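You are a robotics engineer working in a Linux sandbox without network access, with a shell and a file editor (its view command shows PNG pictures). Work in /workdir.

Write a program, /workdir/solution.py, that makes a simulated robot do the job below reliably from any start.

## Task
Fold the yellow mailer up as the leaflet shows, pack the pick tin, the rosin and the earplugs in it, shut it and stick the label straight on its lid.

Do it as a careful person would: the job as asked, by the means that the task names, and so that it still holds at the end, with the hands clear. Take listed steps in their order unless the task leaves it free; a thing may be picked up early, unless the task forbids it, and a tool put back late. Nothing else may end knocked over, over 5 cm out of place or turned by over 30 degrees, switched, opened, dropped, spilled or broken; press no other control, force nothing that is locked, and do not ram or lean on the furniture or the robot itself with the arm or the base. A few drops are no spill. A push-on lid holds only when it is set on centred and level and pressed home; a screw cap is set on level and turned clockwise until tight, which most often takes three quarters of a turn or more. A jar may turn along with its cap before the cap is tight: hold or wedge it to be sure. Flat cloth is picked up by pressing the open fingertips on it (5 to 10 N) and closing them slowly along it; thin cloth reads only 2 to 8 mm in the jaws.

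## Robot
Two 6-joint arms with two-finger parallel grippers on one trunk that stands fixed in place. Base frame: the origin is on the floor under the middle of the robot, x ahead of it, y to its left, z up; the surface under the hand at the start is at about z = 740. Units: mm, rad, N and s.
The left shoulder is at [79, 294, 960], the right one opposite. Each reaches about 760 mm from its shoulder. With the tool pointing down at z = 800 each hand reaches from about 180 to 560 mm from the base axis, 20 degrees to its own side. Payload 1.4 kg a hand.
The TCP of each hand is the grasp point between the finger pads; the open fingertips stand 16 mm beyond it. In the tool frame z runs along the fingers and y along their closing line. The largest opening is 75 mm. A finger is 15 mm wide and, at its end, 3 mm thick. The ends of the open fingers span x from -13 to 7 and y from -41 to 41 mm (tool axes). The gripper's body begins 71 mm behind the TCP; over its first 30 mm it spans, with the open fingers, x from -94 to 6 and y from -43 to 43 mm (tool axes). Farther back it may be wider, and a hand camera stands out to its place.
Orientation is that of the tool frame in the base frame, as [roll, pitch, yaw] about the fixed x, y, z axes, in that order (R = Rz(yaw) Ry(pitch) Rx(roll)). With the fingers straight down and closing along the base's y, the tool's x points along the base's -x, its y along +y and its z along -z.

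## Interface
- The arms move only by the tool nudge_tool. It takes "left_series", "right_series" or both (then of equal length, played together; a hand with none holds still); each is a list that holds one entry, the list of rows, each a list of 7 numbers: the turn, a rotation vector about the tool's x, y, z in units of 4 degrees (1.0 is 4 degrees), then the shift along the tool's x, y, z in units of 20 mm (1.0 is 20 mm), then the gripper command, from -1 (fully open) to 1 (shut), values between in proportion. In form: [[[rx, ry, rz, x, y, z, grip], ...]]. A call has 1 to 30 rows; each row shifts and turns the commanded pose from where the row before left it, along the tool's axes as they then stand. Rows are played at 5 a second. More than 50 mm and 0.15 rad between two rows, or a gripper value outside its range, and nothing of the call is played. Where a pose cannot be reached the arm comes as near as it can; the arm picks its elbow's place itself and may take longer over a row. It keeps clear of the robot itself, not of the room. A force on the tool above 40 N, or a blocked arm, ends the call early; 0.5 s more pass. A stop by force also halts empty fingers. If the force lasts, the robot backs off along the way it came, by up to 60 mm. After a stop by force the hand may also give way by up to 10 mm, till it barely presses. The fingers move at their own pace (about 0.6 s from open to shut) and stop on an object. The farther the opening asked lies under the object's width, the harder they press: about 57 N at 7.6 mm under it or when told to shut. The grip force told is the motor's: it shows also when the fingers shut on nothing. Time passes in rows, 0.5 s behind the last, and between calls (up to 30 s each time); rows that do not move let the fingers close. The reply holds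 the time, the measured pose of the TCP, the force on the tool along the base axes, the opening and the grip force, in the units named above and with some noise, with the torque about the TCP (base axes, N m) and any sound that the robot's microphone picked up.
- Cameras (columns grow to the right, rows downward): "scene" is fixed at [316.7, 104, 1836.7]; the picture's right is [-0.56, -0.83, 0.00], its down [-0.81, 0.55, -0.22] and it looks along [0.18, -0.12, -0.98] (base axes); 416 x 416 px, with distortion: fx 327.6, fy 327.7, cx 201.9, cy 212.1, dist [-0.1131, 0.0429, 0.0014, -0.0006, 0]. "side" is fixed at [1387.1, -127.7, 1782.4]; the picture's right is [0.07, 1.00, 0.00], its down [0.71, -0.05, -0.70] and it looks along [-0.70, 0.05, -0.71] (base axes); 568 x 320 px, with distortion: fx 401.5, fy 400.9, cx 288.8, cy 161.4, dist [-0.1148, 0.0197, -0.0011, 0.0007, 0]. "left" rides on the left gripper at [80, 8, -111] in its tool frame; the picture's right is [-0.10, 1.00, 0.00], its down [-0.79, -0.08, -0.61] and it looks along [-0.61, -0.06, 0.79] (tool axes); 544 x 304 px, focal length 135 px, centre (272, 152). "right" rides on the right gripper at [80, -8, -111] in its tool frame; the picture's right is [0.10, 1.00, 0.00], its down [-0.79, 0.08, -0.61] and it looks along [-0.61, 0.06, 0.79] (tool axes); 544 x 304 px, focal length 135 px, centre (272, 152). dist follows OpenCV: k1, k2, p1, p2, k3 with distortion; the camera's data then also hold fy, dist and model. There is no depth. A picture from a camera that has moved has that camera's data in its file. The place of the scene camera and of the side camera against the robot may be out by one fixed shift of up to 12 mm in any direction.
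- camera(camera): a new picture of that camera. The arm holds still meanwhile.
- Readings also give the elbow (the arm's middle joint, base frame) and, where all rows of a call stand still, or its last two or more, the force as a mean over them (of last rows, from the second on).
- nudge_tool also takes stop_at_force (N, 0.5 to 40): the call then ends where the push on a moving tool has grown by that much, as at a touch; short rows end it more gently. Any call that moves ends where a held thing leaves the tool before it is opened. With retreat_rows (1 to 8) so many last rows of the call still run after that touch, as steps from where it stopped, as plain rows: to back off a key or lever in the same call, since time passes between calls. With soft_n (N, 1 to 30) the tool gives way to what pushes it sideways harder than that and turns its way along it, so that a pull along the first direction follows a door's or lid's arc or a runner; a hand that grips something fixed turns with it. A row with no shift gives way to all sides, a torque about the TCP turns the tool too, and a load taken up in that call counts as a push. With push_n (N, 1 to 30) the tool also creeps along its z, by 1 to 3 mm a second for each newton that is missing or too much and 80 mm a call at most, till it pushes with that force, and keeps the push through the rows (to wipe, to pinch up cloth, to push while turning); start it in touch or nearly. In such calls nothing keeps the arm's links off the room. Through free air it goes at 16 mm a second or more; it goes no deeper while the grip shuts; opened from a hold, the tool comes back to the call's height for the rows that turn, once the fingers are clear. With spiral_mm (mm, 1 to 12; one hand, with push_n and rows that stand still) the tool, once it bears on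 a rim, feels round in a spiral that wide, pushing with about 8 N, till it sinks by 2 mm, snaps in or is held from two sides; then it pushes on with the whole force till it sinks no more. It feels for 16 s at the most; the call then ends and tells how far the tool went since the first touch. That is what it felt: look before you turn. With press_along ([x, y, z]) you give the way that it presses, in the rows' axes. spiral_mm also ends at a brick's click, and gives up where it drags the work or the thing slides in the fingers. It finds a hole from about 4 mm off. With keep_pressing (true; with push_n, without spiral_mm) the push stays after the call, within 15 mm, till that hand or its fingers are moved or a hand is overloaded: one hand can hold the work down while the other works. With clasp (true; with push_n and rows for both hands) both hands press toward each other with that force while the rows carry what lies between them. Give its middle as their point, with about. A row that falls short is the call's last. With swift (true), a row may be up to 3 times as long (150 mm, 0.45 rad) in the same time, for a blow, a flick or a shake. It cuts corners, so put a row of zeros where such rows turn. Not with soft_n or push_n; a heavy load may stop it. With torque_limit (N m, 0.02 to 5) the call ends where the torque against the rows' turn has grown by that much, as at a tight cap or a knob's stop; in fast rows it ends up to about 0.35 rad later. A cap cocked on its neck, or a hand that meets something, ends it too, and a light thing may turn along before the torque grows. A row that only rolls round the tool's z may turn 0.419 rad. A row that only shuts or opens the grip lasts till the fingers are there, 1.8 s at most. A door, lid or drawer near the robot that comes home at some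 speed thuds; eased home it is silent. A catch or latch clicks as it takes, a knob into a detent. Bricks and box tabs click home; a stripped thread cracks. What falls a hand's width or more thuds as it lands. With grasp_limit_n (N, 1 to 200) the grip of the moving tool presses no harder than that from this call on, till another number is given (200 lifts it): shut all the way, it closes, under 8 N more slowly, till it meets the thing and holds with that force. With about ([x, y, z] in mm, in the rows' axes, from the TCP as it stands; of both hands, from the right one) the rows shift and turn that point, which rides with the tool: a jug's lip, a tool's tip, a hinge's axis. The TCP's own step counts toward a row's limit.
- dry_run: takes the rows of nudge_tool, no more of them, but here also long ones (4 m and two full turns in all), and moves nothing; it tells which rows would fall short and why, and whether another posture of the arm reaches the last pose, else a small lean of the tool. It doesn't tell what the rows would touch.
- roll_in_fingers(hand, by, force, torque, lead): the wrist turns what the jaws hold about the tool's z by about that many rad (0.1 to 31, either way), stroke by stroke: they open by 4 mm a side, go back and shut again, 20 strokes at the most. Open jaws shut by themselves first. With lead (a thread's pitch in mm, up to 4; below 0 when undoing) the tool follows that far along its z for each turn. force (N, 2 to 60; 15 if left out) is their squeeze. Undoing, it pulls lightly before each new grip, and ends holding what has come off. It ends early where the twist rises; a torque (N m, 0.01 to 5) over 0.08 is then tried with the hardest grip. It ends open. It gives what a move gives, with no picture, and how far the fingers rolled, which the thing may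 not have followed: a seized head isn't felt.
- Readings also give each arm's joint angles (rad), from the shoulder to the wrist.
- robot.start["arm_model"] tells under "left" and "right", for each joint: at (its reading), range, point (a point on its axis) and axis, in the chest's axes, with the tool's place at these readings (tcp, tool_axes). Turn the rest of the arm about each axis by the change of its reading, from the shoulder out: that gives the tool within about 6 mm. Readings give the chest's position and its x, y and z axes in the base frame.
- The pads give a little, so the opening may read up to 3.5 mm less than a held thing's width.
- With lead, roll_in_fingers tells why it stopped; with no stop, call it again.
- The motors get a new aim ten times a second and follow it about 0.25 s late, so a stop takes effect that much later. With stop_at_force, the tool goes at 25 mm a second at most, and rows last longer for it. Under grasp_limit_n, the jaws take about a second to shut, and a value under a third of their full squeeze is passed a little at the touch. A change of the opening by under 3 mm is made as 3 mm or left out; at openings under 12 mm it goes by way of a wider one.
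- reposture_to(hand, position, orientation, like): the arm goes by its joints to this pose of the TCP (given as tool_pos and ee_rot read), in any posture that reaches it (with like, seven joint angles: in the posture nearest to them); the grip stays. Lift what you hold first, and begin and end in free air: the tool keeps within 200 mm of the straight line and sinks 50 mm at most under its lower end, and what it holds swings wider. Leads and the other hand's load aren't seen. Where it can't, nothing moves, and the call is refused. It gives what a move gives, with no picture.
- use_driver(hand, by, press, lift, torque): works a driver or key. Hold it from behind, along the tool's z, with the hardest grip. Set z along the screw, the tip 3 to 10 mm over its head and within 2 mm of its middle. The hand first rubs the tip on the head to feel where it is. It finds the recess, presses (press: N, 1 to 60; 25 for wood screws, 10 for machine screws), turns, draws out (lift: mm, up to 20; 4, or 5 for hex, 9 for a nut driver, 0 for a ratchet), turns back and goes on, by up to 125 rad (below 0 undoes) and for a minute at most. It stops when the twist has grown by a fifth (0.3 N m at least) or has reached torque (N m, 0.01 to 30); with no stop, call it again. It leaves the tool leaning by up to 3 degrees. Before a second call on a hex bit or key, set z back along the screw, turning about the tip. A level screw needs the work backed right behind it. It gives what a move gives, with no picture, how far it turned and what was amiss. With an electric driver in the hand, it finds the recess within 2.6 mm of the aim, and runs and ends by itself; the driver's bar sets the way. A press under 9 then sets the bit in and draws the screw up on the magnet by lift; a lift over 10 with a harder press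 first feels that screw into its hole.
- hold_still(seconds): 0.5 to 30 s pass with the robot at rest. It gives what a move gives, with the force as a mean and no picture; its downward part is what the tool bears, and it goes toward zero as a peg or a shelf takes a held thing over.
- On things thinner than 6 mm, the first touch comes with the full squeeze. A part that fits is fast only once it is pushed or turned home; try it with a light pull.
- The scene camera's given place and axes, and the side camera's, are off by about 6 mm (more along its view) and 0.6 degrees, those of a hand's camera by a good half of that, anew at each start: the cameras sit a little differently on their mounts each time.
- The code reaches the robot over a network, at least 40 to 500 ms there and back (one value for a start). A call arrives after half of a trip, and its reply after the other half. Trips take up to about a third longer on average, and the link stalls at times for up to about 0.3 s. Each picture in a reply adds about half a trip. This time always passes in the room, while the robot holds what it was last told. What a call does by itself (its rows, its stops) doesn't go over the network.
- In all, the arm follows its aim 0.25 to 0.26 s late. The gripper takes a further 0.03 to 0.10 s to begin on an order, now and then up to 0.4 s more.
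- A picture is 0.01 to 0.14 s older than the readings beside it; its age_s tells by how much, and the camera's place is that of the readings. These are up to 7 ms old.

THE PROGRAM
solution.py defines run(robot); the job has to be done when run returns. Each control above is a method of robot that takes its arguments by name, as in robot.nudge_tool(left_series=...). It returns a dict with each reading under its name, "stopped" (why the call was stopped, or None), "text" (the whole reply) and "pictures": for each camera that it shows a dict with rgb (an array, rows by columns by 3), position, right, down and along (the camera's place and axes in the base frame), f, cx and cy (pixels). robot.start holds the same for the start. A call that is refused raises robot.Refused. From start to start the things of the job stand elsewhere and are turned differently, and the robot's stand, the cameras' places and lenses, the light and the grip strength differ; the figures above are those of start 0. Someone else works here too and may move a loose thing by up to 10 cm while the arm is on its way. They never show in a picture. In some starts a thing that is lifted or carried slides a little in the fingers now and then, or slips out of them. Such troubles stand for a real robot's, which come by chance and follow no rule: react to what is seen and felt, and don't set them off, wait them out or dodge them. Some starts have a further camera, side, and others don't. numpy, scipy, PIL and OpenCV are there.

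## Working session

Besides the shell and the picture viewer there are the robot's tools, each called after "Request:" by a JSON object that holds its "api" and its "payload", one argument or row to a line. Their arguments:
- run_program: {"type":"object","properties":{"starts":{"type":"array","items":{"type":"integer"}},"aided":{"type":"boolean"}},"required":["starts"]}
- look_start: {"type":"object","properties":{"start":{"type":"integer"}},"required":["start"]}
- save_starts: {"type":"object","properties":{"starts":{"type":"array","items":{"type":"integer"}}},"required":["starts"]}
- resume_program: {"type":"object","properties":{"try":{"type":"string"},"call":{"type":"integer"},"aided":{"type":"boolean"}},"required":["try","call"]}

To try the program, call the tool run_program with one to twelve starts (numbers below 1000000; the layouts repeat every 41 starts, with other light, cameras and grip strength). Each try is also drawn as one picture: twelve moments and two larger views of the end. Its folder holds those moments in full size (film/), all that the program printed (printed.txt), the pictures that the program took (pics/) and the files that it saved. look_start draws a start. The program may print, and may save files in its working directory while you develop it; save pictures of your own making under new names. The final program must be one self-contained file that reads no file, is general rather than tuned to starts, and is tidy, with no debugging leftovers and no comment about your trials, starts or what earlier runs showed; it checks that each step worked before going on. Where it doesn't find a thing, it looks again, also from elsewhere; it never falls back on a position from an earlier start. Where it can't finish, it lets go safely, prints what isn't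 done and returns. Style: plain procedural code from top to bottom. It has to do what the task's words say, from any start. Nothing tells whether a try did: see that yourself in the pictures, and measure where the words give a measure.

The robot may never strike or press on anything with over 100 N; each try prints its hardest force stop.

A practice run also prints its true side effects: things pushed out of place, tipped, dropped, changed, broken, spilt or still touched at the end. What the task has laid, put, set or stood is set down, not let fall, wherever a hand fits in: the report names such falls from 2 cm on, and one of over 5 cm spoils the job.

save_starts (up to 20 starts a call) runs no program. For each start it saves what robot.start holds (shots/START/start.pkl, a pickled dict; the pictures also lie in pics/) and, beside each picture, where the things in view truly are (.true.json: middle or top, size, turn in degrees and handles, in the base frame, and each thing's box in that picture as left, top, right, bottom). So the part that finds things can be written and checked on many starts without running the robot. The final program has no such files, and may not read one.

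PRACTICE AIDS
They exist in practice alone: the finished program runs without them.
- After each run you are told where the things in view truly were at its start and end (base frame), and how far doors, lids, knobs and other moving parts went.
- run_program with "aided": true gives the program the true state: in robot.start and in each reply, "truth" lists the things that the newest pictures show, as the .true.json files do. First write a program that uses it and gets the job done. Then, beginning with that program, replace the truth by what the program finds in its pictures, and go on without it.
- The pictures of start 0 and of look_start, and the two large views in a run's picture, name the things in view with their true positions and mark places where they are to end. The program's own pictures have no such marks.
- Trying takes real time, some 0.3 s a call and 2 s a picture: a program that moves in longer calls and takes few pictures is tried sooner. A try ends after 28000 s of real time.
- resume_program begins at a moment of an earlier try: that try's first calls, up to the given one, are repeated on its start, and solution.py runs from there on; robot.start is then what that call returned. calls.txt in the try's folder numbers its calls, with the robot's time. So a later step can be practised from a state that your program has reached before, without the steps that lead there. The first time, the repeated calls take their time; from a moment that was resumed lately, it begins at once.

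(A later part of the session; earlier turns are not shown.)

```bash
cd /workdir && cat src/38_observe.py src/40_fold.py
```

```text
# ---------------------------------------------------------------- looking at the work

LOOKOUTS = (0, 215, 160, -10, 20), (-60, 240, 190, -25, 5), (20, 260, 200, -15, 10)   # x, y, z, yaw, tilt


def lookout(hand, number=0):
    x, y, z, *angles = LOOKOUTS[number]
    return Way(vec(np.clip(S.mailer['x'], 345, 430) + x, S.mailer['y'] + SIDE[hand] * y, TABLE + z), hand_tool(hand, *angles))


def loose_creases():
    """The creases that have been bent and that no latched side wall holds."""
    held = ('front', 'back', *S.latched) if S.latched else ()
    return [name for name in CREASES if S.mailer[name] > 10 and name.split()[0] not in held and 'rim' not in name]


def observe(*changed):
    """Look at the mailer with both hands; changed names the creases that may be far from what is expected.
    As long as the views do not bear out what is made of them, look from elsewhere too."""
    S.views, best = [], (0, None)
    for number in range(len(LOOKOUTS)):
        for hand in HANDS:
            attempt('looking', lambda: travel(hand, lookout(hand, number), None if S.arm[hand].load else OPEN, rest=1))
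        S.views += [snap(hand) for hand in HANDS]
        snap('scene')
        mailer = track(S.views, S.mailer, list(dict.fromkeys([*changed, *loose_creases() * (number > 0)])))
        best = max(best, (agreement(S.views, mailer), mailer), key=lambda pair: pair[0])
        if best[0] > 0.6:
            break
    if best[0] < 0.4:
        raise GiveUp('the mailer is not to be seen as it should be')
    S.mailer = best[1]


def glance(hand, *changed):
    """Follow the mailer with one picture from a hand that waits beside it."""
    views = [snap(hand)]
    mailer = track(views, S.mailer, changed)
    if agreement(views, mailer) > 0.5:
        S.mailer.update({name: mailer[name] for name in ('x', 'y', 'yaw', *changed)})


def seek(name, places, floor=TABLE):
    """Find a thing, looking down from one of these places after the other and then from right above it."""
    def look_down(x, y, within):
        above = np.clip(x, 230, 520)
        rot = hand_tool(hand, 0, np.clip((above - 400) / 6, -15, 20))
        view = look(hand, Way(vec(above, y, floor), rot, tip=TIP + (15, 0, 110)), OPEN)
        return find_label(view) if name == 'label' else find_item(view, name, vec(x, y, floor), within)

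    hand = 'right' if name == 'label' else 'left'
    for place in places:
        with contextlib.suppress(Mishap):
            box, exact = look_down(*place, 220)
            if box and (not exact or np.hypot(*(box.middle[:2] - place)) > 50):
                box, exact = look_down(*box.middle[:2], 60)
            if exact:
                return box
    raise GiveUp(f'the {name} was not found')


def seek_item(name):
    known = [S.things.pop(name).middle[:2]] if name in S.things else []
    S.things[name] = seek(name, known + [(380, 290), (260, 320), (520, 300), (400, 430), (400, 170), (280, 170), (560, 160)])
    return S.things[name]


def seek_label():
    known = [S.label.middle[:2]] if hasattr(S, 'label') else []
    S.label = seek('label', known + [(380, -420), (380, -300), (330, -520), (480, -450)], TABLE + LABEL_HEIGHT)
    middle = S.label.middle + rot_z(S.label.yaw) @ (38, 0, -LABEL_HEIGHT / 2)
    S.things.update(feeder=Box(middle, S.label.yaw, FEEDER), label=S.label)


# ---------------------------------------------------------------- holding and sliding

def spot(x, y, z=0):
    """The place in the room of a point in the mailer's frame."""
    return vec(S.mailer['x'], S.mailer['y'], TABLE) + along(x, y, z)


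def along(x, y, z=0):
    """A direction of the mailer's frame in the room."""
    return rot_z(S.mailer['yaw']) @ (x, y, z)


def facing(hand, *angles):
    """A hand's orientation in the mailer's frame."""
    return rot_z(S.mailer['yaw']) @ hand_tool(hand, *angles)


def lowest_corner(rot, y=0):
    """The corner of the fingertips that touches first from above."""
    return TIP + (-5 * np.clip(rot[2, 0] / 0.1, -1, 1), y, 0)


def backed_off(way, by):
    return Way(way.point - by * way.rot[:, 2], way.rot, tip=way.tip)


def raised(way, by, down=0):
    return way._replace(point=way.point + by * UP, force=way.force - down * UP)


def together(ways, step=30, rest=0):
    play({hand: plan(hand, ways[hand], step) for hand in ways}, rest)


def press(ways, force, jaws):
    """Come down with these hands and keep pressing."""
    for hand, way in ways.items():
        travel(hand, raised(way, 35), jaws)
        S.arm[hand].holding = way
    together({hand: [raised(way, 10)] for hand, way in ways.items()}, step=20)
    together({hand: [raised(way, 0, min(3, force)), raised(way, 0, force)] for hand, way in ways.items()}, step=4, rest=1)


def hold(hand, point, rot, force, jaws=SHUT):
    press({hand: Way(point, rot, tip=lowest_corner(rot))}, force, jaws)


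def lean(hand, force):
    """Change the force of a hand that holds the mailer down."""
    move(hand, S.arm[hand].holding._replace(force=force), step=4, rest=1)


def let_go(*hands):
    ways = {hand: S.arm[hand].holding for hand in hands}
    ways = {hand: way._replace(point=where(hand, way.tip).point * (1, 1, 0) + way.point * UP)
            for hand, way in ways.items()}
    together({hand: [way] for hand, way in ways.items()}, rest=1)
    together({hand: [raised(way, 10), raised(way, 35)] for hand, way in ways.items()})
    for hand in hands:
        S.arm[hand].holding = None


def withdraw():
    """Draw both hands back from whatever they were doing; one that carries nothing opens a little first."""
    for hand in sorted(HANDS, key=lambda hand: S.arm[hand].holding is not None):
        take_over(hand)
        S.arm[hand].holding = None
        with contextlib.suppress(Mishap):
            if not S.arm[hand].load:
                set_jaws(hand, min(OPEN, opening(hand) + 14), grasp_limit_n=200)
        for margin in (15, 8, 3):
            with contextlib.suppress(Mishap):
                if room(hand, S.arm[hand].goal)[0] < margin:
                    move(hand, raised(backed_off(where(hand), 35), 20), step=10)


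def attempt(what, step):
    try:
        step()
    except Mishap as trouble:
        print(f'{what}: {trouble}')
        withdraw()


def achieve(what, is_done, step, *creases, tries=4, needed=True):
    """Take a step, look at these creases, and take it again until it is seen to have worked."""
    for _ in range(tries):
        if is_done():
            return
        attempt(what, step)
        observe(*creases)
    if needed and not is_done():
        raise GiveUp(what)


def pose():
    return vec(*(S.mailer[name] for name in ('x', 'y', 'yaw')))


def slide(points, *poses, force=9, roll=-10):
    """Slide the mailer through these poses under the fingertips of both hands; a hand that lags pushes harder."""
    def fingertip(hand):
        return Way(spot(*points[hand]), rot_z(S.mailer['yaw'] - middle) @ hand_tool(hand, 0, 0, roll))

    middle, push, extra = (S.mailer['yaw'] + poses[-1][2]) / 2, {}, dict.fromkeys(HANDS, np.zeros(3))
    press({hand: fingertip(hand) for hand in HANDS}, force, SHUT)
    height = {hand: (where(hand).point - fingertip(hand).point)[2] + 0.4 * force for hand in HANDS}
    path = [place for start, end in zip([pose(), *poses], poses)
            for place in np.linspace(start, end, 2 + int(np.linalg.norm((end - start) * (1, 1, 4)) / 16))[1:]]
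    for number, place in enumerate(path + path[-1:] * 4):
        S.mailer.update(zip(('x', 'y', 'yaw'), place))
        for hand in HANDS:
            before, S.arm[hand].holding = S.arm[hand].holding, raised(fingertip(hand), height[hand])
            if number < len(path):
                push[hand] = force * (0.33 * unit((S.arm[hand].holding.point - before.point) * (1, 1, 0)) - UP)
        together({hand: [S.arm[hand].holding._replace(force=push[hand] + extra[hand])] for hand in HANDS}, step=8)
        miss = {hand: (spot(*points[hand]) - where(hand).point) * (1, 1, 0) for hand in HANDS}
        if number >= len(path) - 1 and max(map(np.linalg.norm, miss.values())) < 3.5:
            break
        extra = {hand: limited(extra[hand] + miss[hand] / 9, 0.55 * force) for hand in HANDS}
    let_go(*HANDS)


def handy_points(*poses):
    """A point of the flat blank for each hand, such that both stay apart and within easy reach in these poses."""
    points = [*itertools.product((-35, 0, 35), range(-225, 226, 30), [CARD]),
              *itertools.product((-105, 95, 160), (-70, 0, 70), [CARD])]
    paths = np.array([[rot_z(yaw) @ point + (x, y, TABLE) for x, y, yaw in poses] for point in points])
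    cramped = 3 * (270 - paths[..., 0]).clip(0) + 5 * (90 - box_distance(paths, S.things['feeder'])).clip(0)
    left, right = ((np.linalg.norm(paths - (60, side * 300, TABLE), axis=-1).clip(380) + cramped).max(axis=1)
                   for side in SIDE.values())
    apart = (paths[:, None, :, 1] - paths[None, :, :, 1]).min(axis=-1)
    cost = np.maximum.outer(left, right) + 0.1 * np.add.outer(left, right) + 5 * (220 - apart).clip(0) + 0.02 * apart
    return {hand: points[index] for hand, index in zip(HANDS, np.unravel_index(cost.argmin(), cost.shape))}


def palm_on_wall(hand, down=0, height=80, cock=0):
    """The gripper's body on top of a side wall that stands between its fingers."""
    return Way(spot(-44, SIDE[hand] * (100 + 0.3 * cock), height - 62), facing(hand, 0, 40, cock), -down * UP,
               vec(6, 0, -71) - 62 * facing(hand, 0, 40)[2])


def straddle(hand):
    """Come down over a standing side wall with the jaws open."""
    travel(hand, palm_on_wall(hand, height=170), 40)
    move(hand, palm_on_wall(hand, height=90), step=12, rest=1)


def drag(hand, target):
    """Move the open box by a finished side wall."""
    straddle(hand)
    set_jaws(hand, SHUT)
    S.mailer.update(zip(('x', 'y', 'yaw'), target))
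    move(hand, palm_on_wall(hand, height=91), step=8, rest=1)
    settle(hand, 3)
    set_jaws(hand, 40)
    move(hand, palm_on_wall(hand, height=170), step=15)


def shift_mailer(target):
    """Move the mailer in the way that suits how far it is folded."""
    if S.mailer['lid'] > 80:
        slide({hand: (0, SIDE[hand] * 78, HEIGHT) for hand in HANDS}, target, force=6, roll=-24)
    elif S.latched:
        drag(S.latched[0], target)
    elif S.mailer['back'] > 15:
        slide({hand: (0, SIDE[hand] * (225 if S.mailer[hand + ' inner'] < 8 else 140), CARD) for hand in HANDS}, target)
    else:
        poses = pose() * (1, 0, 1) + (0, target[1], 0), target
        slide(handy_points(pose(), *poses), *poses)


def put_at(x, y, yaw, within=(14, 4.5)):
    """Bring the mailer to this place, unless a half-folded side wall or lid leaves no hold for that."""
    for _ in range(4):
        if np.hypot(*(pose()[:2] - (x, y))) < within[0] and abs(S.mailer['yaw'] - yaw) < within[1]:
            return
        if 25 < S.mailer['lid'] < 80 or not S.latched and max(S.mailer[hand + ' outer'] for hand in HANDS) > 15:
            return
        attempt('moving the mailer', lambda: shift_mailer(vec(x, y, yaw)))
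        observe()


# ---------------------------------------------------------------- front and back wall

def on_arc(name, x, y, angle):
    """With a crease at this angle: a point of its panel, the way out from the crease and the way it folds."""
    rot, shift = unfold({**S.mailer, name: angle})[name]
    return shift + rot @ (x, y, 0), rot @ (*PANELS[name].outward, 0), rot[:, 2]


def pry(hand, name, x, y, to, tilt=0):
    """Raise a flat panel by its edge. The pad of the outer finger first lifts it a little by friction,
    then takes it again further up the pad and bends it over."""
    def at_edge(angle, push, bend=0.0, tilt=0, depth=0, gap=0):
        rot = facing(hand, 0, tilt, -10)
        point, outward, normal = on_arc(name, x, y, angle)
        tip = lowest_corner(rot, SIDE[hand] * 25) + depth * rot[2]
        return Way(point - CARD / 2 * normal + gap * outward + floor * UP, rot, bend * normal - push * outward, tip)

    def slipped(angle):
        way = at_edge(angle, 0)
        return np.linalg.norm(way.point - where(hand, way.tip).point) > 32

    floor, flat = 0, S.mailer[name] < 12
    travel(hand, raised(at_edge(0, 0, gap=8 if flat else 20, tilt=0 if flat else tilt), 40 if flat else 70), 50)
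    lean(OTHER[hand], along(0, SIDE[hand] * 4.5, -21))
    for firm in (4, 6, 8) if flat else ():
        move(hand, raised(at_edge(0, 0, gap=7), 9), step=20, rest=1)
        settle(hand, 3)
        move(hand, raised(at_edge(0, 0, gap=6), 1, down=firm), step=2, rest=1)
        floor = where(hand, at_edge(0, 0).tip).point[2] - TABLE + 1
        for _ in range(5):
            move(hand, raised(at_edge(0, 3), 0, down=1.5), step=2, rest=1)
            if felt(hand)[2] < 7:
                break
            floor += 0.7
        move(hand, raised(at_edge(0, 9), 0, down=3), step=3, rest=1)
        if not slipped(0):
            move(hand, *[at_edge(angle, 9, 1.4) for angle in range(4, 45, 4)], step=10, rest=3)
        lifted = not slipped(44)
        move(hand, *[at_edge(36, 6, 0.7)] * lifted, at_edge(28, 3), at_edge(24, 0, gap=12), step=8)
        if lifted:
            break
    move(hand, at_edge(10, 0, gap=14, tilt=tilt), raised(at_edge(0, 0, gap=10, tilt=tilt), 3), step=8, rest=1)
    move(hand, raised(at_edge(0, 6, tilt=tilt), 3), step=4, rest=1)
    move(hand, *[at_edge(angle, np.interp(angle, (45, 80), (6, 1)), 1.4, tilt, np.interp(angle, (45, 80), (7, 14)))
                 for angle in range(12, to + 1, 4)], step=10, rest=6)
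    lean(OTHER[hand], -18 * UP)
    move(hand, *[at_edge(angle, 0, 0, tilt, 14) for angle in range(to - 10, 49, -10)], at_edge(50, 0, tilt=tilt, gap=25),
         step=15)
    S.mailer[name] = 45


# Which hand raises a wall by its ear, where and how askew it pinches, and the ear's angle on the way.
STROKE = (0, 30, 60, 90, 120, 146)
RAISING = {'back': ('left', (108, 124, 0), 23, (42, 38, 27, 8, -10, -15)),
           'front': ('right', (-113, -128, 0), 31, (40, 37, 30, 6, -17, -24))}


def ear_grip(wall, angle, down=0, bend=None):
    """The grip on a wall's ear when the wall stands at this angle."""
    hand, point, askew, bends = RAISING[wall]
    ear = f'{hand} {wall} ear'
    rot, shift = unfold({**S.mailer, wall: angle, ear: np.interp(angle, STROKE, bends) if bend is None else bend})[ear]
    return Way(shift + rot @ point, rot @ rot_z(-askew) @ hand_tool(hand, roll=-90), -down * UP)


def pinch(hand, grip, jaws, approach=50):
    """Go along the fingers to this grip and shut them on the card."""
    travel(hand, backed_off(grip, approach), jaws)
    move(hand, backed_off(grip, approach - 12), step=6, rest=1)
    settle(hand)
    move(hand, grip, step=7, rest=1)
    set_jaws(hand, SHUT, rest=5)
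    if opening(hand) < 1.2:
        raise Mishap('the fingers missed the card')


def raise_wall(wall):
    """Pry up an ear of the wall, pinch it and bend the wall far over by it, so that it stays upright."""
    hand, point, _, _ = RAISING[wall]
    ear, other = f'{hand} {wall} ear', OTHER[hand]
    if wall == 'back':
        put_at(S.work[0], S.work[1], 12 + 0.1 * (S.work[0] - 345) + 0.07 * S.work[1])
    else:
        put_at(400 - 0.22 * S.work[1], S.work[1], 17 + 0.1 * S.work[1])
    if S.mailer[wall] < 20 and S.mailer[ear] < 28:
        hold(other, spot(15 * np.sign(point[0]), SIDE[other] * 5, CARD), facing(other, -70, 35), 18, OPEN)
        pry(hand, ear, 95 * np.sign(point[0]), SIDE[hand] * 155, 88)
        let_go(other)
        observe(ear)
        if S.mailer[ear] < 28:
            raise Mishap('the ear stayed flat')
    start = max(S.mailer[wall], 0)
    pinch(hand, ear_grip(wall, start, bend=S.mailer[ear]), 26)
    move(hand, *[ear_grip(wall, angle, 3) for angle in np.linspace(start, STROKE[-1], 38)], step=10, rest=1)
    if opening(hand) < 1.2:
        raise Mishap('the ear slipped out')
    wait(12)
    move(hand, *[ear_grip(wall, angle, 3) for angle in range(STROKE[-1], 89, -4)], step=10, rest=1)
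    set_jaws(hand, 20)
    S.mailer.update({wall: 84, ear: 5})
    move(hand, backed_off(ear_grip(wall, 90), 45), step=15)


# ---------------------------------------------------------------- ears

# For the ears of each wall: where the fingertips push, and the hand's angles at 0 and at 145 degrees.
TUCKING = {'back': (82, (-15, 5, -60), (15, 20, -60)), 'front': (-72, (-80, 45, 30), (-84, 50, 0))}


def bend_over(hand, name, behind, top, run_up=22):
    """Push a flap far over with the shut fingers and keep it there until its crease has given."""
    start = S.mailer[name]
    travel(hand, backed_off(behind(start - run_up), 45), SHUT)
    move(hand, backed_off(behind(start - run_up), 33), step=6, rest=1)
    settle(hand, 4)
    move(hand, behind(start - run_up), step=12, rest=1)
    move(hand, *[behind(angle, 1.5) for angle in np.linspace(start, top, int((top - start) / 8) + 2)], step=10, rest=2)
    wait(10)
    move(hand, *map(behind, range(top - 10, 64, -12)), backed_off(behind(66), 50), step=15)
    S.mailer[name] = 88


def hold_bottom(hand, force=18):
    x, roll = (14, 12) if hand == 'left' else (-5, 0)
    hold(hand, spot(x, SIDE[hand] * (22 if S.latched else 38), CARD), facing(hand, -90, 30, roll), force)


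def fold_ear(hand, wall):
    def behind(angle, force=0):
        x, first, last = TUCKING[wall]
        point, _, normal = on_arc(ear, x, SIDE[hand] * 143, angle)
        rot = facing(hand, *(vec(*first) + (vec(*last) - first) * np.clip(angle / 145, 0, 1)))
        return Way(point - 6 * normal, rot, force * normal)

    ear = f'{hand} {wall} ear'
    put_at(388 - 0.2 * S.work[1] if wall == 'back' else 400 + 0.12 * S.work[1], S.work[1], -1, within=(18, 4))
    hold_bottom(OTHER[hand])
    bend_over(hand, ear, behind, 148)
    let_go(OTHER[hand])


def straighten(wall):
    """Push a leaning wall upright again."""
    def behind(angle, force=0):
        x, y, angles = {'back': (95, 88, (-6, 4, -64)), 'front': (-117, 70, (-80, 35, 32))}[wall]
        point, _, normal = on_arc(wall, x, y, angle)
        return Way(point - 6 * normal, facing('left', *angles), force * normal)

    if wall == 'front':
        put_at(408, S.work[1], 0, within=(12, 5))
    start = S.mailer[wall]
    hold_bottom('right')
    travel('left', backed_off(behind(start - 18), 35), SHUT)
    move('left', behind(start - 18), *[behind(angle, 1.3) for angle in np.linspace(start, 93, 5)], step=10, rest=2)
    move('left', behind(66), backed_off(behind(66), 80), step=12)
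    S.mailer[wall] = 84
    let_go('right')


# ---------------------------------------------------------------- side walls

def inner_grip(hand, outer, inner, force=0):
    """The grip on an inner wall when it and the outer wall stand at these angles."""
    rot, shift = unfold({**S.mailer, hand + ' outer': outer, hand + ' rim': 0, hand + ' inner': inner})[hand + ' inner']
    return Way(shift + rot @ (-30, SIDE[hand] * 230, 0), rot @ hand_tool(hand, 0, 15, -90),
               force * on_arc(hand + ' outer', 0, 0, outer)[2])


def astride(hand, outer, depth=28, lean=58, jaws=54, push=1.7):
    """Jaws round the fold of a side wall, the outer fingertip on the outer wall at depth under the fold."""
    point, _, normal = on_arc(hand + ' outer', 15, SIDE[hand] * (184 - depth), outer)
    return Way(point - CARD / 2 * normal, facing(hand, 0, 40, -lean), push * normal,
               TIP + (0, SIDE[hand] * jaws / 2, 0), jaws)


def inner_angle(hand):
    return S.mailer[hand + ' rim'] + S.mailer[hand + ' inner']


def lift_side(hand):
    """Pinch the inner wall and stand the outer wall up by it."""
    outer, inner = max(S.mailer[hand + ' outer'], 0), inner_angle(hand)
    pinch(hand, inner_grip(hand, outer, inner), 40)
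    move(hand, *[inner_grip(hand, *angles, min(1.5, angles[0] / 10)) for angles in np.linspace((outer, inner), (90, 12), 19)],
         step=10, rest=2)
    wait(8)
    move(hand, *[inner_grip(hand, *angles) for angles in np.linspace((85, 20), (55, 32), 7)], step=10)
    set_jaws(hand, 30)
    S.mailer.update({hand + ' outer': 48, hand + ' inner': 40})
    move(hand, backed_off(inner_grip(hand, 55, 32), 45), step=15)


def roll_side(hand):
    """Push the outer wall upright and close the jaws round the fold, so that the inner wall rolls in."""
    outer, inner = S.mailer[hand + ' outer'], hand + ' inner'
    start = backed_off(astride(hand, outer), 80)
    point, _, normal = on_arc(inner, 0, SIDE[hand] * 220, S.mailer[inner])
    beyond = (start.point - start.rot @ (0, SIDE[hand] * 54, 0) - point) @ normal    # of the upper fingertip
    travel(hand, start._replace(point=start.point - max(0, beyond + 28) * normal), 54)
    move(hand, astride(hand, outer, push=0), step=10, rest=2)
    move(hand, *[astride(hand, angle) for angle in np.linspace(outer, 90, 8)], step=10, rest=2)
    keys = (28, 58, 54), (34, 40, 50), (42, 15, 46), (52, 0, 34), (58, 0, 27)
    for first, last in zip(keys, keys[1:]):
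        move(hand, *[astride(hand, 90, *values) for values in between(first, last, parts=4)], step=10, rest=1)
        if abs(lag(hand) @ along(0, 1)) > 16:
            raise Mishap('the inner wall does not roll in')
    S.mailer.update({f'{hand} {name}': 90 for name in ('outer', 'rim', 'inner')})


def latch(hand):
    """Press the inner wall's tabs into their slots. A tight grip would keep the wall from sinking, so the
    loose jaws are cocked a little more before each press, until the tabs are over the slots and click."""
    clicks = S.clicks
    for cock in (0, 4, 6, 8, 10) * 4 + (0,):
        with contextlib.suppress(Mishap):
            if cock == 0:
                move(hand, palm_on_wall(hand, height=84), palm_on_wall(hand, 8), jaws=24, step=5, rest=2)
                set_jaws(hand, SHUT)
                set_jaws(hand, 14)
            else:
                move(hand, palm_on_wall(hand, 3, cock=cock), step=4, rest=2)
                move(hand, palm_on_wall(hand, 25, cock=cock), step=4, rest=2)
        if S.clicks > clicks:
            with contextlib.suppress(Mishap):
                move(hand, palm_on_wall(hand, 8), palm_on_wall(hand, 24), jaws=20, step=4, rest=2)
            break
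    move(hand, palm_on_wall(hand, height=82), step=6, rest=1)
    set_jaws(hand, 26 if S.clicks > clicks else 60, rest=2)
    if S.clicks == clicks:
        S.mailer = bent({**S.mailer, hand + ' outer': 51}, hand + ' inner', 113)
    move(hand, palm_on_wall(hand, height=175), step=15)


def fold_side(hand):
    """Take a side wall one stage on: pry up its inner wall, stand it up, or roll it in."""
    put_at(400, S.work[1], 0.03 * S.work[1], within=(25, 7))
    if S.mailer[hand + ' outer'] > 72:
        hold_bottom(OTHER[hand], 12)
        straddle(hand)
        latch(hand)
    elif S.mailer[hand + ' outer'] > 28:
        hold_bottom(OTHER[hand], 12)
        roll_side(hand)
        latch(hand)
    elif inner_angle(hand) > 32:
        hold_bottom(OTHER[hand], 12)
        lift_side(hand)
    else:
        hold_bottom(OTHER[hand])
        pry(hand, hand + ' inner', -10, SIDE[hand] * 257, 112, tilt=28)
    let_go(OTHER[hand])
```

```bash
cd /workdir && cat src/50_pack.py src/60_lid.py src/70_label.py src/90_run.py
```

```text
# ---------------------------------------------------------------- packing

PACKED = {'pick tin': (3, -28, 0), 'rosin': (3, 35, 0), 'earplugs': (3, -20, 16)}   # the earplugs lie on the tin
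HELD = vec(-1, 0, 10) - rot_y(28) @ (7, 0, 0)   # an item's middle in the tool frame, a little ahead of the pads


def gap_between(box, other):
    corners = corners_of(box)
    return box_distance(np.linspace(corners, np.roll(corners, -1, axis=0), 12), other).min()


def first_free(hand, ways):
    """The first of these ways to an item that the hand can reach from above."""
    for slack, way in itertools.product((2, 8, SLACK), ways):
        postures = [joints_for(hand, raised(way, by), slack=slack) for by in (0, 70)]
        if all(q is not None for q in postures) and room(hand, postures, ('table', *ITEMS)).min() > 5:
            return way
    raise Mishap('the item lies where it cannot be reached')


def push_item(name, x, y):
    """Slide an item over the table under a fingertip, first sideways and then forward or back."""
    box = seek_item(name)
    top = box.middle + box.size[2] / 2 * UP
    ways = [Way(top, tool(0, np.clip((top[0] - 330) / 10, -12, 12) + tilt, roll)) for tilt, roll in ((0, 0), (10, -25), (15, -40))]
    hold('left', top, first_free('left', ways).rot, 5)
    missed = where('left').point[2] < top[2] - 8
    for corner in () if missed else (vec(top[0], y, top[2]), vec(x, y, top[2])):
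        before, S.arm['left'].holding = S.arm['left'].holding, S.arm['left'].holding._replace(point=corner)
        move('left', S.arm['left'].holding._replace(force=2 * unit(corner - before.point) - 5 * UP), step=10, rest=1)
    let_go('left')
    S.things[name] = box if missed else box._replace(middle=vec(x, y, box.middle[2]))


def make_room():
    """Put the items in a row, out of the blank's way and with room for the fingers between them."""
    def is_handy(name):
        box = S.things[name]
        return (corners_of(box)[:, 1].min() > S.work[1] + 300 and 290 < box.middle[0] < 580
                and all(gap_between(box, S.things[other]) > 18 for other in ITEMS if other != name))

    row = max(S.work[1] + 358, placed(S.mailer, EDGE_PANEL, EDGE_POINT)[:, 1].max() + 65)
    for name in ITEMS:
        seek_item(name)
    for _ in range(9):
        lanes = dict(zip(sorted(ITEMS, key=lambda name: S.things[name].middle[0]), (320, 430, 535)))
        shifts = {name: vec(lanes[name], row) - S.things[name].middle[:2] for name in lanes if not is_handy(name)}
        shifts = {name: shift for name, shift in shifts.items() if np.hypot(*shift) > 12}
        if not shifts:
            return
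        name = max(shifts, key=lambda name: lanes[name] * np.sign(shifts[name][0]))
        push_item(name, lanes[name], row)
        for name in ITEMS:
            seek_item(name)


def item_grip(name, box):
    """A grip across an item with the hand leaning as it must in the box."""
    point = box.middle + (10.5 - box.size[2] / 2) * UP
    fingers = [point + rot_z(box.yaw) @ (0, side * (box.size[1] / 2 + 10), 0) for side in (1, -1)]
    if any(box_distance(np.array(fingers), S.things[other]).min() < 8 for other in ITEMS if other in S.things and other != name):
        raise Mishap(f'the {name} lies too near another item')
    return first_free('left', [Way(point, tool(wrap(box.yaw + half_turn), 28), tip=HELD) for half_turn in (0, 180)])


def pick_up(name):
    box, width = seek_item(name), ITEMS[name][1]
    try:
        item_grip(name, box)
    except Mishap:
        push_item(name, 370, S.mailer['y'] + 235)
        box = seek_item(name)
    for _ in range(4):
        travel('left', raised(item_grip(name, box), 55), min(OPEN, width + 24), rest=1)
        settle('left')
        before, (box, exact) = box, find_item(snap('left'), name, box.middle * (1, 1, 0) + TABLE * UP, 40)
        box = S.things[name] = box if exact else seek_item(name)
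        if np.linalg.norm(box.middle - before.middle) < 6:
            break
    grip = item_grip(name, box)
    move('left', raised(grip, 25), grip, step=8, rest=1)
    settle('left')
    set_jaws('left', SHUT, rest=6, grasp_limit_n=14)
    del S.things[name]
    S.arm['left'].source = grip
    move('left', raised(grip, 30), step=8, rest=1)
    S.arm['left'].load = [(*(HELD + rot_y(28) @ (x, y * width / 4, 2)), 14) for x in (-36, -12, 12, 36) for y in (-1, 1)]


def check_held(name):
    if abs(opening('left') - ITEMS[name][1] + 1) > 4.5:
        S.arm['left'].load = []
        S.fallen.add(name)
        raise Mishap(f'the {name} is not in the fingers')


def carry(over):
    """Take the item to this place over the box: level and low as far as the side wall, where the arm can do that."""
    start, beside = where('left', HELD), over._replace(point=spot(-25, 175, 42))
    twist = to_vector(over.rot @ start.rot.T)
    ways = [Way(start.point + share * (beside.point - start.point), from_vector(min(1, 1.6 * share) * twist) @ start.rot,
                tip=HELD) for share in np.linspace(0.1, 1, 10)]
    ways += [raised(beside, 62), over._replace(point=over.point + along(-25, 30)), over]
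    postures = [*itertools.accumulate(ways, lambda q, way: q if q is None else joints_for('left', way, q, 10),
                                      initial=S.arm['left'].goal)]
    if all(q is not None for q in postures) and room('left', postures, ITEMS).min() > 0:
        move('left', *ways, step=22, rest=1)
    else:
        travel('left', over, rest=1)


def place_of(name):
    x, y, z = PACKED[name]
    return Way(spot(x, y, CARD + z + 10.5), facing('left', 0, 28), tip=HELD)


def set_down(name, place):
    """Lower an item into the box and move it up to the back wall, so that the tuck flap has room in front."""
    end = place._replace(point=place.point + along(9, 0))
    move('left', raised(place, 8), step=10)
    move('left', raised(place, 4), raised(end, 3), raised(end, 0, down=1.5), step=3, rest=2)
    check_held(name)
    set_jaws('left', ITEMS[name][1] + 12, grasp_limit_n=200)
    S.arm['left'].load = []
    S.fallen.discard(name)
    move('left', raised(end, 8), raised(place, 25), raised(place, 95 - PACKED[name][2]), step=12)


def pack(name):
    if not S.arm['left'].load:
        pick_up(name)
    check_held(name)
    carry(raised(place_of(name), 92 - PACKED[name][2]))
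    settle('left')
    check_held(name)
    set_down(name, place_of(name))


def seen_in_box(view, name):
    """The points of a 3 mm grid between the walls at which the view shows the item, whichever side is up."""
    grid = np.stack(np.meshgrid(np.arange(-54, 55, 3), np.arange(-90, 91, 3)), axis=-1)
    points = spot(0, 0, CARD + PACKED[name][2] + ITEMS[name][2]) + grid @ (along(1, 0), along(0, 1))
    item = ~foreign(view, name) & ((view.rgb.max(axis=2) > 55) | (tint(view, name) > 0.8))
    seen = (sample(item, project(view, points)) > 0.5).astype(np.uint8)
    return grid[cv2.morphologyEx(seen, cv2.MORPH_OPEN, np.ones((5, 5))) > 0]


def lies_in_box(name):
    area = max(9 * len(seen_in_box(view, name)) for view in S.views)
    return not S.arm['left'].load and area > ITEMS[name][0] * ITEMS[name][1] / 4


def put_right(name):
    """Take an item that has slipped into the box again, and set it down in its place."""
    points = seen_in_box(look('left', Way(spot(-12, -40, 95), facing('left', -90, 10)), OPEN), name)
    if len(points) < 100:
        raise Mishap(f'the {name} is not to be seen from above')
    (x, y), width = points.mean(axis=0), ITEMS[name][1]
    below = list(PACKED)[:list(PACKED).index(name)]
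    z = 16 * any(abs(y - PACKED[other][1]) < (ITEMS[other][1] + width) / 2 for other in below)
    grip = place_of(name)._replace(point=spot(np.clip(x, -2, 5), np.clip(y, -52, 52), CARD + z + 10.5))
    travel('left', raised(grip, 92 - z), width + 18, rest=1)
    move('left', raised(grip, 30), step=12, rest=1)
    settle('left')
    move('left', grip, step=6, rest=1)
    set_jaws('left', SHUT, rest=6, grasp_limit_n=14)
    check_held(name)
    place = place_of(name)._replace(tip=HELD + rot_y(28) @ (np.clip(-2 - x, 0, 8), 0, 0))
    clear = max(z, 16 * bool(below)) + 6
    move('left', raised(grip, clear - z), raised(place, clear - PACKED[name][2]), step=5, rest=1)
    set_down(name, place)


# ---------------------------------------------------------------- the lid

def tuck_grip(hand, lid, tuck, down=0, askew=22, spin=0):
    rot, shift = unfold({**S.mailer, 'lid': lid, 'tuck': tuck})['tuck']
    return Way(shift + rot @ (295, SIDE[hand] * 62, 0), rot @ rot_z(-SIDE[hand] * askew) @ hand_tool(hand, 0, 0, -90, spin),
               -down * UP)


def fold_wing(hand):
    """One hand steadies the lid by its tuck flap while the other bends a wing in."""
    def behind(angle, force=0):
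        point, _, normal = on_arc(wing, 183, SIDE[hand] * 139, angle)
        rot = facing(hand, *(vec(-3, 6, -56) + vec(18, 15, -4) * np.clip(angle / 145, 0, 1)))
        return Way(point - 6 * normal, rot, force * normal)

    wing, other = hand + ' wing', OTHER[hand]
    grip = tuck_grip(other, S.mailer['lid'], S.mailer['tuck'])
    pinch(other, grip, 45)
    move(other, raised(grip, 0, down=4), rest=1)
    bend_over(hand, wing, behind, 148 if S.mailer[wing] < 60 else 154, np.interp(S.mailer[wing], (-15, 0, 60), (22, 36, 26)))
    move(other, grip, rest=1)
    set_jaws(other, 30, rest=2)
    move(other, backed_off(grip, 60), step=15)


def lid_tool(lean):
    return rot_z(S.mailer['yaw']) @ rot_y(-lean) @ hand_tool('left', -90, 48)


def astride_lid(lid, tuck, lean, jaws, down=4, off=CARD / 2):
    """Jaws round the fold between lid and tuck flap, the near fingertip on the flap."""
    point = on_panel('tuck', 294, 5, -off, {**S.mailer, 'lid': lid, 'tuck': tuck})
    return Way(point, lid_tool(lean), along(0.25 * down * (lean < 8), 0, -down), TIP + (5, -jaws / 2, 0), jaws)


def far_on_lid(lid, lean, jaws, down=3):
    """The far fingertip on the lid."""
    point = on_panel('lid', 203, 5, -CARD / 2, {**S.mailer, 'lid': lid})
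    return Way(point, lid_tool(lean), -down * UP, TIP + (5, jaws / 2, 0), jaws)


def leave_lid(why):
    """Open the jaws and lift them off the lid, which springs back."""
    take_over('left')
    set_jaws('left', OPEN)
    S.mailer.update(lid=28, tuck=55)
    move('left', raised(where('left'), 100), step=8)
    raise Mishap(why)


def check_tuck(least):
    """See where the lid is, and from the near fingertip how far the flap is folded."""
    glance('right', 'lid')
    rot, shift = unfold(S.mailer)['lid']
    outward, _, inward = (where('left', TIP + (5, -opening('left') / 2, 0)).point - shift) @ rot - (248.3, 0, 0)
    S.mailer['tuck'] = np.degrees(np.arctan2(inward, outward)) + 2
    if S.mailer['tuck'] < min(least, 162 - S.mailer['lid']) or np.hypot(inward, outward) < 20:
        leave_lid('the tuck flap has slipped')


def hand_tuck_over(lid):
    """The right hand bends the tuck flap down, and the left one takes it over."""
    def grip(lid, tuck, down=4):
        return tuck_grip('right', lid, tuck, down, 12, 180)._replace(force=along(0.2 * down, 0, -down))

    start = S.mailer['lid'], S.mailer['tuck']
    pinch('right', grip(*start, 0), 45 if start[1] < 30 else 32)
    follow('right', [grip(*angles) for angles in between(start, (lid, 95), parts=6)] + [grip(lid, 95)] * 2, along(1, 0))
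    S.mailer.update(lid=lid, tuck=92)
    glance('left')
    travel('left', astride_lid(lid, 92, 0, OPEN, 0, off=35), OPEN, rest=1)
    move('left', astride_lid(lid, 92, 0, OPEN, 0, off=10), step=6, rest=1)
    settle('left', 3)
    move('left', astride_lid(lid, 92, 0, OPEN, 3), astride_lid(lid, 92, 0, 55), step=4, rest=2)
    snap('left')
    move('right', grip(lid, 92, 0), jaws=22, rest=3)
    move('right', backed_off(grip(lid, 92, 0), 60), step=12)
    travel('right', lookout('right'), OPEN)


def fold_tuck():
    """Close the jaws until the flap is folded far enough to go into the box, and no further: it has to
    spring out again to hold the lid. Gives the jaws' opening."""
    lid, extra = S.mailer['lid'], 0
    for tuck, jaws in ((95, 55), (101, 55), (107, 50), (110, 48), (114, 46), (116, 44)):
        extra = follow('left', [astride_lid(lid, tuck, 0, jaws, 5)], along(1, 0), extra)
        if tuck > 105:
            S.mailer['tuck'] = 116
            check_tuck(tuck - 12)
            if S.mailer['tuck'] > 116:
                break
    return jaws


def swing_lid(upright, jaws):
    """Take the lid down until the folded flap's edge is in the box."""
    move('left', *[astride_lid(lid, 116, lean, jaws, down) for lid, lean, down in
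                   between((S.mailer['lid'], 0, 5), (upright + 58, 29, 2), parts=14)], step=10, rest=1)
    extra = 0
    for lids in ((63, 66, 66), (66, 68), (68, 70)):
        extra = follow('left', [astride_lid(upright + lid, 116, 34, jaws, 2) for lid in lids], UP, extra)
        S.mailer['lid'] = upright + 65
        check_tuck(105)
        if S.mailer['lid'] > upright + 56:
            return
    if S.mailer['lid'] < upright + 52:
        leave_lid('the lid does not go down')


def press_lid():
    hold('left', spot(-35, 0, TOP), facing('left', -75, 30), 14)
    wait(8)
    let_go('left')


def shut_lid():
    """Swing the lid with its folded flap into the box, let the flap spring out and press the lid down."""
    if S.mailer['lid'] > 70:
        return press_lid()
    if S.mailer['tuck'] > 20:
        observe('lid', 'tuck')
    upright = 90 - S.mailer['back']
    hand_tuck_over(np.clip(S.mailer['lid'], upright + 10, upright + 18))
    jaws = fold_tuck()
    swing_lid(upright, jaws)
    move('left', *[far_on_lid(upright + lid, *values) for lid, *values in between((66, 34, jaws), (68, 10, 55), (72, 5, 74))],
         step=10, rest=2)
    snap('right')
    move('left', *[far_on_lid(upright + lid, 5, 74) for lid in range(76, 91, 3)], far_on_lid(upright + 90, 5, 74, 12),
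         step=10, rest=2)
    wait(8)
    move('left', far_on_lid(upright + 90, 5, 74, 0), far_on_lid(upright + 30, 5, 74, 0), step=15)
    S.mailer.update({'back': 89, 'front': 89, 'lid': 91, 'tuck': 96, 'left wing': 91, 'right wing': 91})


# ---------------------------------------------------------------- the label

LABEL_PLACE = (0, -20)      # its middle in the mailer's frame


def label_tool(yaw):
    return tool(yaw, 40, 0, 90)


def peel_label():
    """Lift the end that stands out over the feeder with the lower finger, pinch it and draw the label off."""
    def on_label(x, y=0, z=0):
        return S.label.middle + rot_z(S.label.yaw) @ (x, y, z)

    def under(angle, jaws=42, back=0):
        return Way(on_label(-15 - back - 30 * cos(angle), 0, 30 * sin(angle)), label_tool(S.label.yaw),
                   tip=vec(0, -jaws / 2, -2), jaws=jaws)

    seek_label()
    travel('right', backed_off(under(-12, back=14), 45), 42, rest=1)
    snap('right')
    move('right', under(-12, back=14), step=8, rest=1)
    settle('right')
    move('right', *map(under, range(-12, 51, 6)), step=4, rest=1)
    settle('right')
    move('right', *[under(50, jaws) for jaws in (35, 28, 22, 16, 10, 5, 0)], rest=4)
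    grip = S.arm['right'].source = under(50, 0)
    move('right', *[grip._replace(point=grip.point + rot_z(S.label.yaw) @ (ahead, 0, up))
                    for ahead, up in ((2, 12), (10, 30), (22, 50), (24, 90))], step=4, rest=1)
    view = snap('right')
    pixels = project(view, np.array([on_label(x, y) for x in (0, 15, 30) for y in (-20, 0, 20)]))
    if np.median(np.nan_to_num(sample(tint(view, 'label'), pixels), nan=-1)) > 0:
        raise Mishap('the label is still on its feeder')
    del S.things['label']
    S.arm['right'].load = [(x, 0, z, 16) for x in (-18, 18) for z in (30, 55, 80)]


def lay_label():
    """Set the label's far end on the lid, lay the rest down behind it and slip the fingers off."""
    def laying(back, height, jaws=SHUT):
        point = spot(LABEL_PLACE[0] + LABEL[0] / 2 - back, LABEL_PLACE[1], TOP + height)
        return Way(point, label_tool(S.mailer['yaw']), tip=vec(0, -jaws / 2, 26), jaws=jaws)

    travel('right', laying(38, 90))
    move('right', laying(38, 60), step=8, rest=1)
    settle('right')
    snap('left')
    move('right', laying(38, 46), laying(55, 27), laying(60, 12), laying(63, 1), step=4, rest=2)
    snap('left')
    S.arm['right'].load = []
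    hold('left', spot(28, -8, TOP), facing('left', -75, 42), 12)
    move('right', *[laying(63, 1, jaws) for jaws in (8, 16, 24)], rest=2)
    move('right', laying(73, -1, 24), laying(98, -2, 24), laying(123, 1, 24), step=4, rest=1)
    travel('right', lookout('right'))
    let_go('left')


def rub_label():
    for x in (30, 0, -30):
        hold('left', spot(LABEL_PLACE[0] + x, LABEL_PLACE[1], TOP), facing('left', -75, 30), 10)
        let_go('left')
    S.rubbed = True


def stick_label():
    if not S.arm['right'].load:
        put_at(380, -30, 26, within=(20, 7))
        peel_label()
    lay_label()


def label_on_lid():
    return not S.arm['right'].load and any(find_thing(view, 'label', spot(*LABEL_PLACE, TOP), 25)[0] for view in S.views)


# ---------------------------------------------------------------- the job

def prepare():
    survey()
    seek_label()
    S.work = np.clip(S.mailer['x'], 345, 385), max(corners_of(S.things['feeder'])[:, 1].max() + 330, 0)
    travel('right', home('right'))
    make_room()
    observe()


def raise_walls():
    for wall in ('back', 'front'):
        achieve(f'raising the {wall} wall', lambda: S.mailer[wall] > 70, lambda: raise_wall(wall),
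                wall, f'{RAISING[wall][0]} {wall} ear', 'left wing', tries=5)


def fold_ears():
    for wall, hand in itertools.product(('back', 'front'), HANDS):
        ear = f'{hand} {wall} ear'
        achieve(f'folding in the {ear}', lambda: S.mailer[ear] > 72, lambda: fold_ear(hand, wall), ear, wall)
    for wall in ('back', 'front'):
        achieve(f'straightening the {wall} wall', lambda: S.mailer[wall] > 79, lambda: straighten(wall), wall,
                tries=2, needed=False)


def fold_sides():
    for hand in HANDS:
        clicks = S.clicks
        achieve(f'folding the {hand} side', lambda: S.clicks > clicks and S.mailer[hand + ' outer'] > 72,
                lambda: fold_side(hand), hand + ' outer', hand + ' inner', tries=8)
        S.latched.append(hand)
        S.mailer.update({f'{hand} {name}': 90 for name in ('outer', 'rim', 'inner')})


def pack_items():
    put_at(385, 10, 0, within=(25, 6))
    for name in PACKED:
        achieve(f'packing the {name}', lambda: lies_in_box(name), lambda: pack(name))
        achieve(f'putting the {name} right', lambda: name not in S.fallen, lambda: put_right(name), tries=2, needed=False)


def shut_box():
    put_at(388, 10, 2, within=(25, 7))
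    for hand in HANDS:
        wing = hand + ' wing'
        achieve(f'folding the {wing}', lambda: S.mailer[wing] > 82, lambda: fold_wing(hand), wing)
    achieve('shutting the lid', lambda: S.mailer['lid'] > 81, shut_lid, 'lid')


def label_box():
    achieve('sticking the label on', label_on_lid, stick_label, 'lid', tries=3)
    achieve('rubbing the label down', lambda: S.rubbed and label_on_lid(), rub_label, 'lid', tries=2)
    achieve('pressing the lid home', lambda: S.mailer['lid'] > 85, press_lid, 'lid', tries=3)


def put_back():
    """Lay whatever is in the hands down where it was taken from, and draw back."""
    for hand, arm in S.arm.items():
        with contextlib.suppress(Mishap):
            if arm.load:
                take_over(hand)
                travel(hand, raised(arm.source, 50))
                move(hand, arm.source, step=6, rest=1)
                arm.load = []
    withdraw()


STEPS = prepare, raise_walls, fold_ears, fold_sides, pack_items, shut_box, label_box


def run(robot):
    begin(robot)
    for number, step in enumerate(STEPS):
        try:
            step()
        except (GiveUp, Mishap, robot.Refused) as trouble:
            print(f'Stopped: {trouble}. Not done:', ', '.join(left.__name__.replace('_', ' ') for left in STEPS[number:]))
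            put_back()
            return
```

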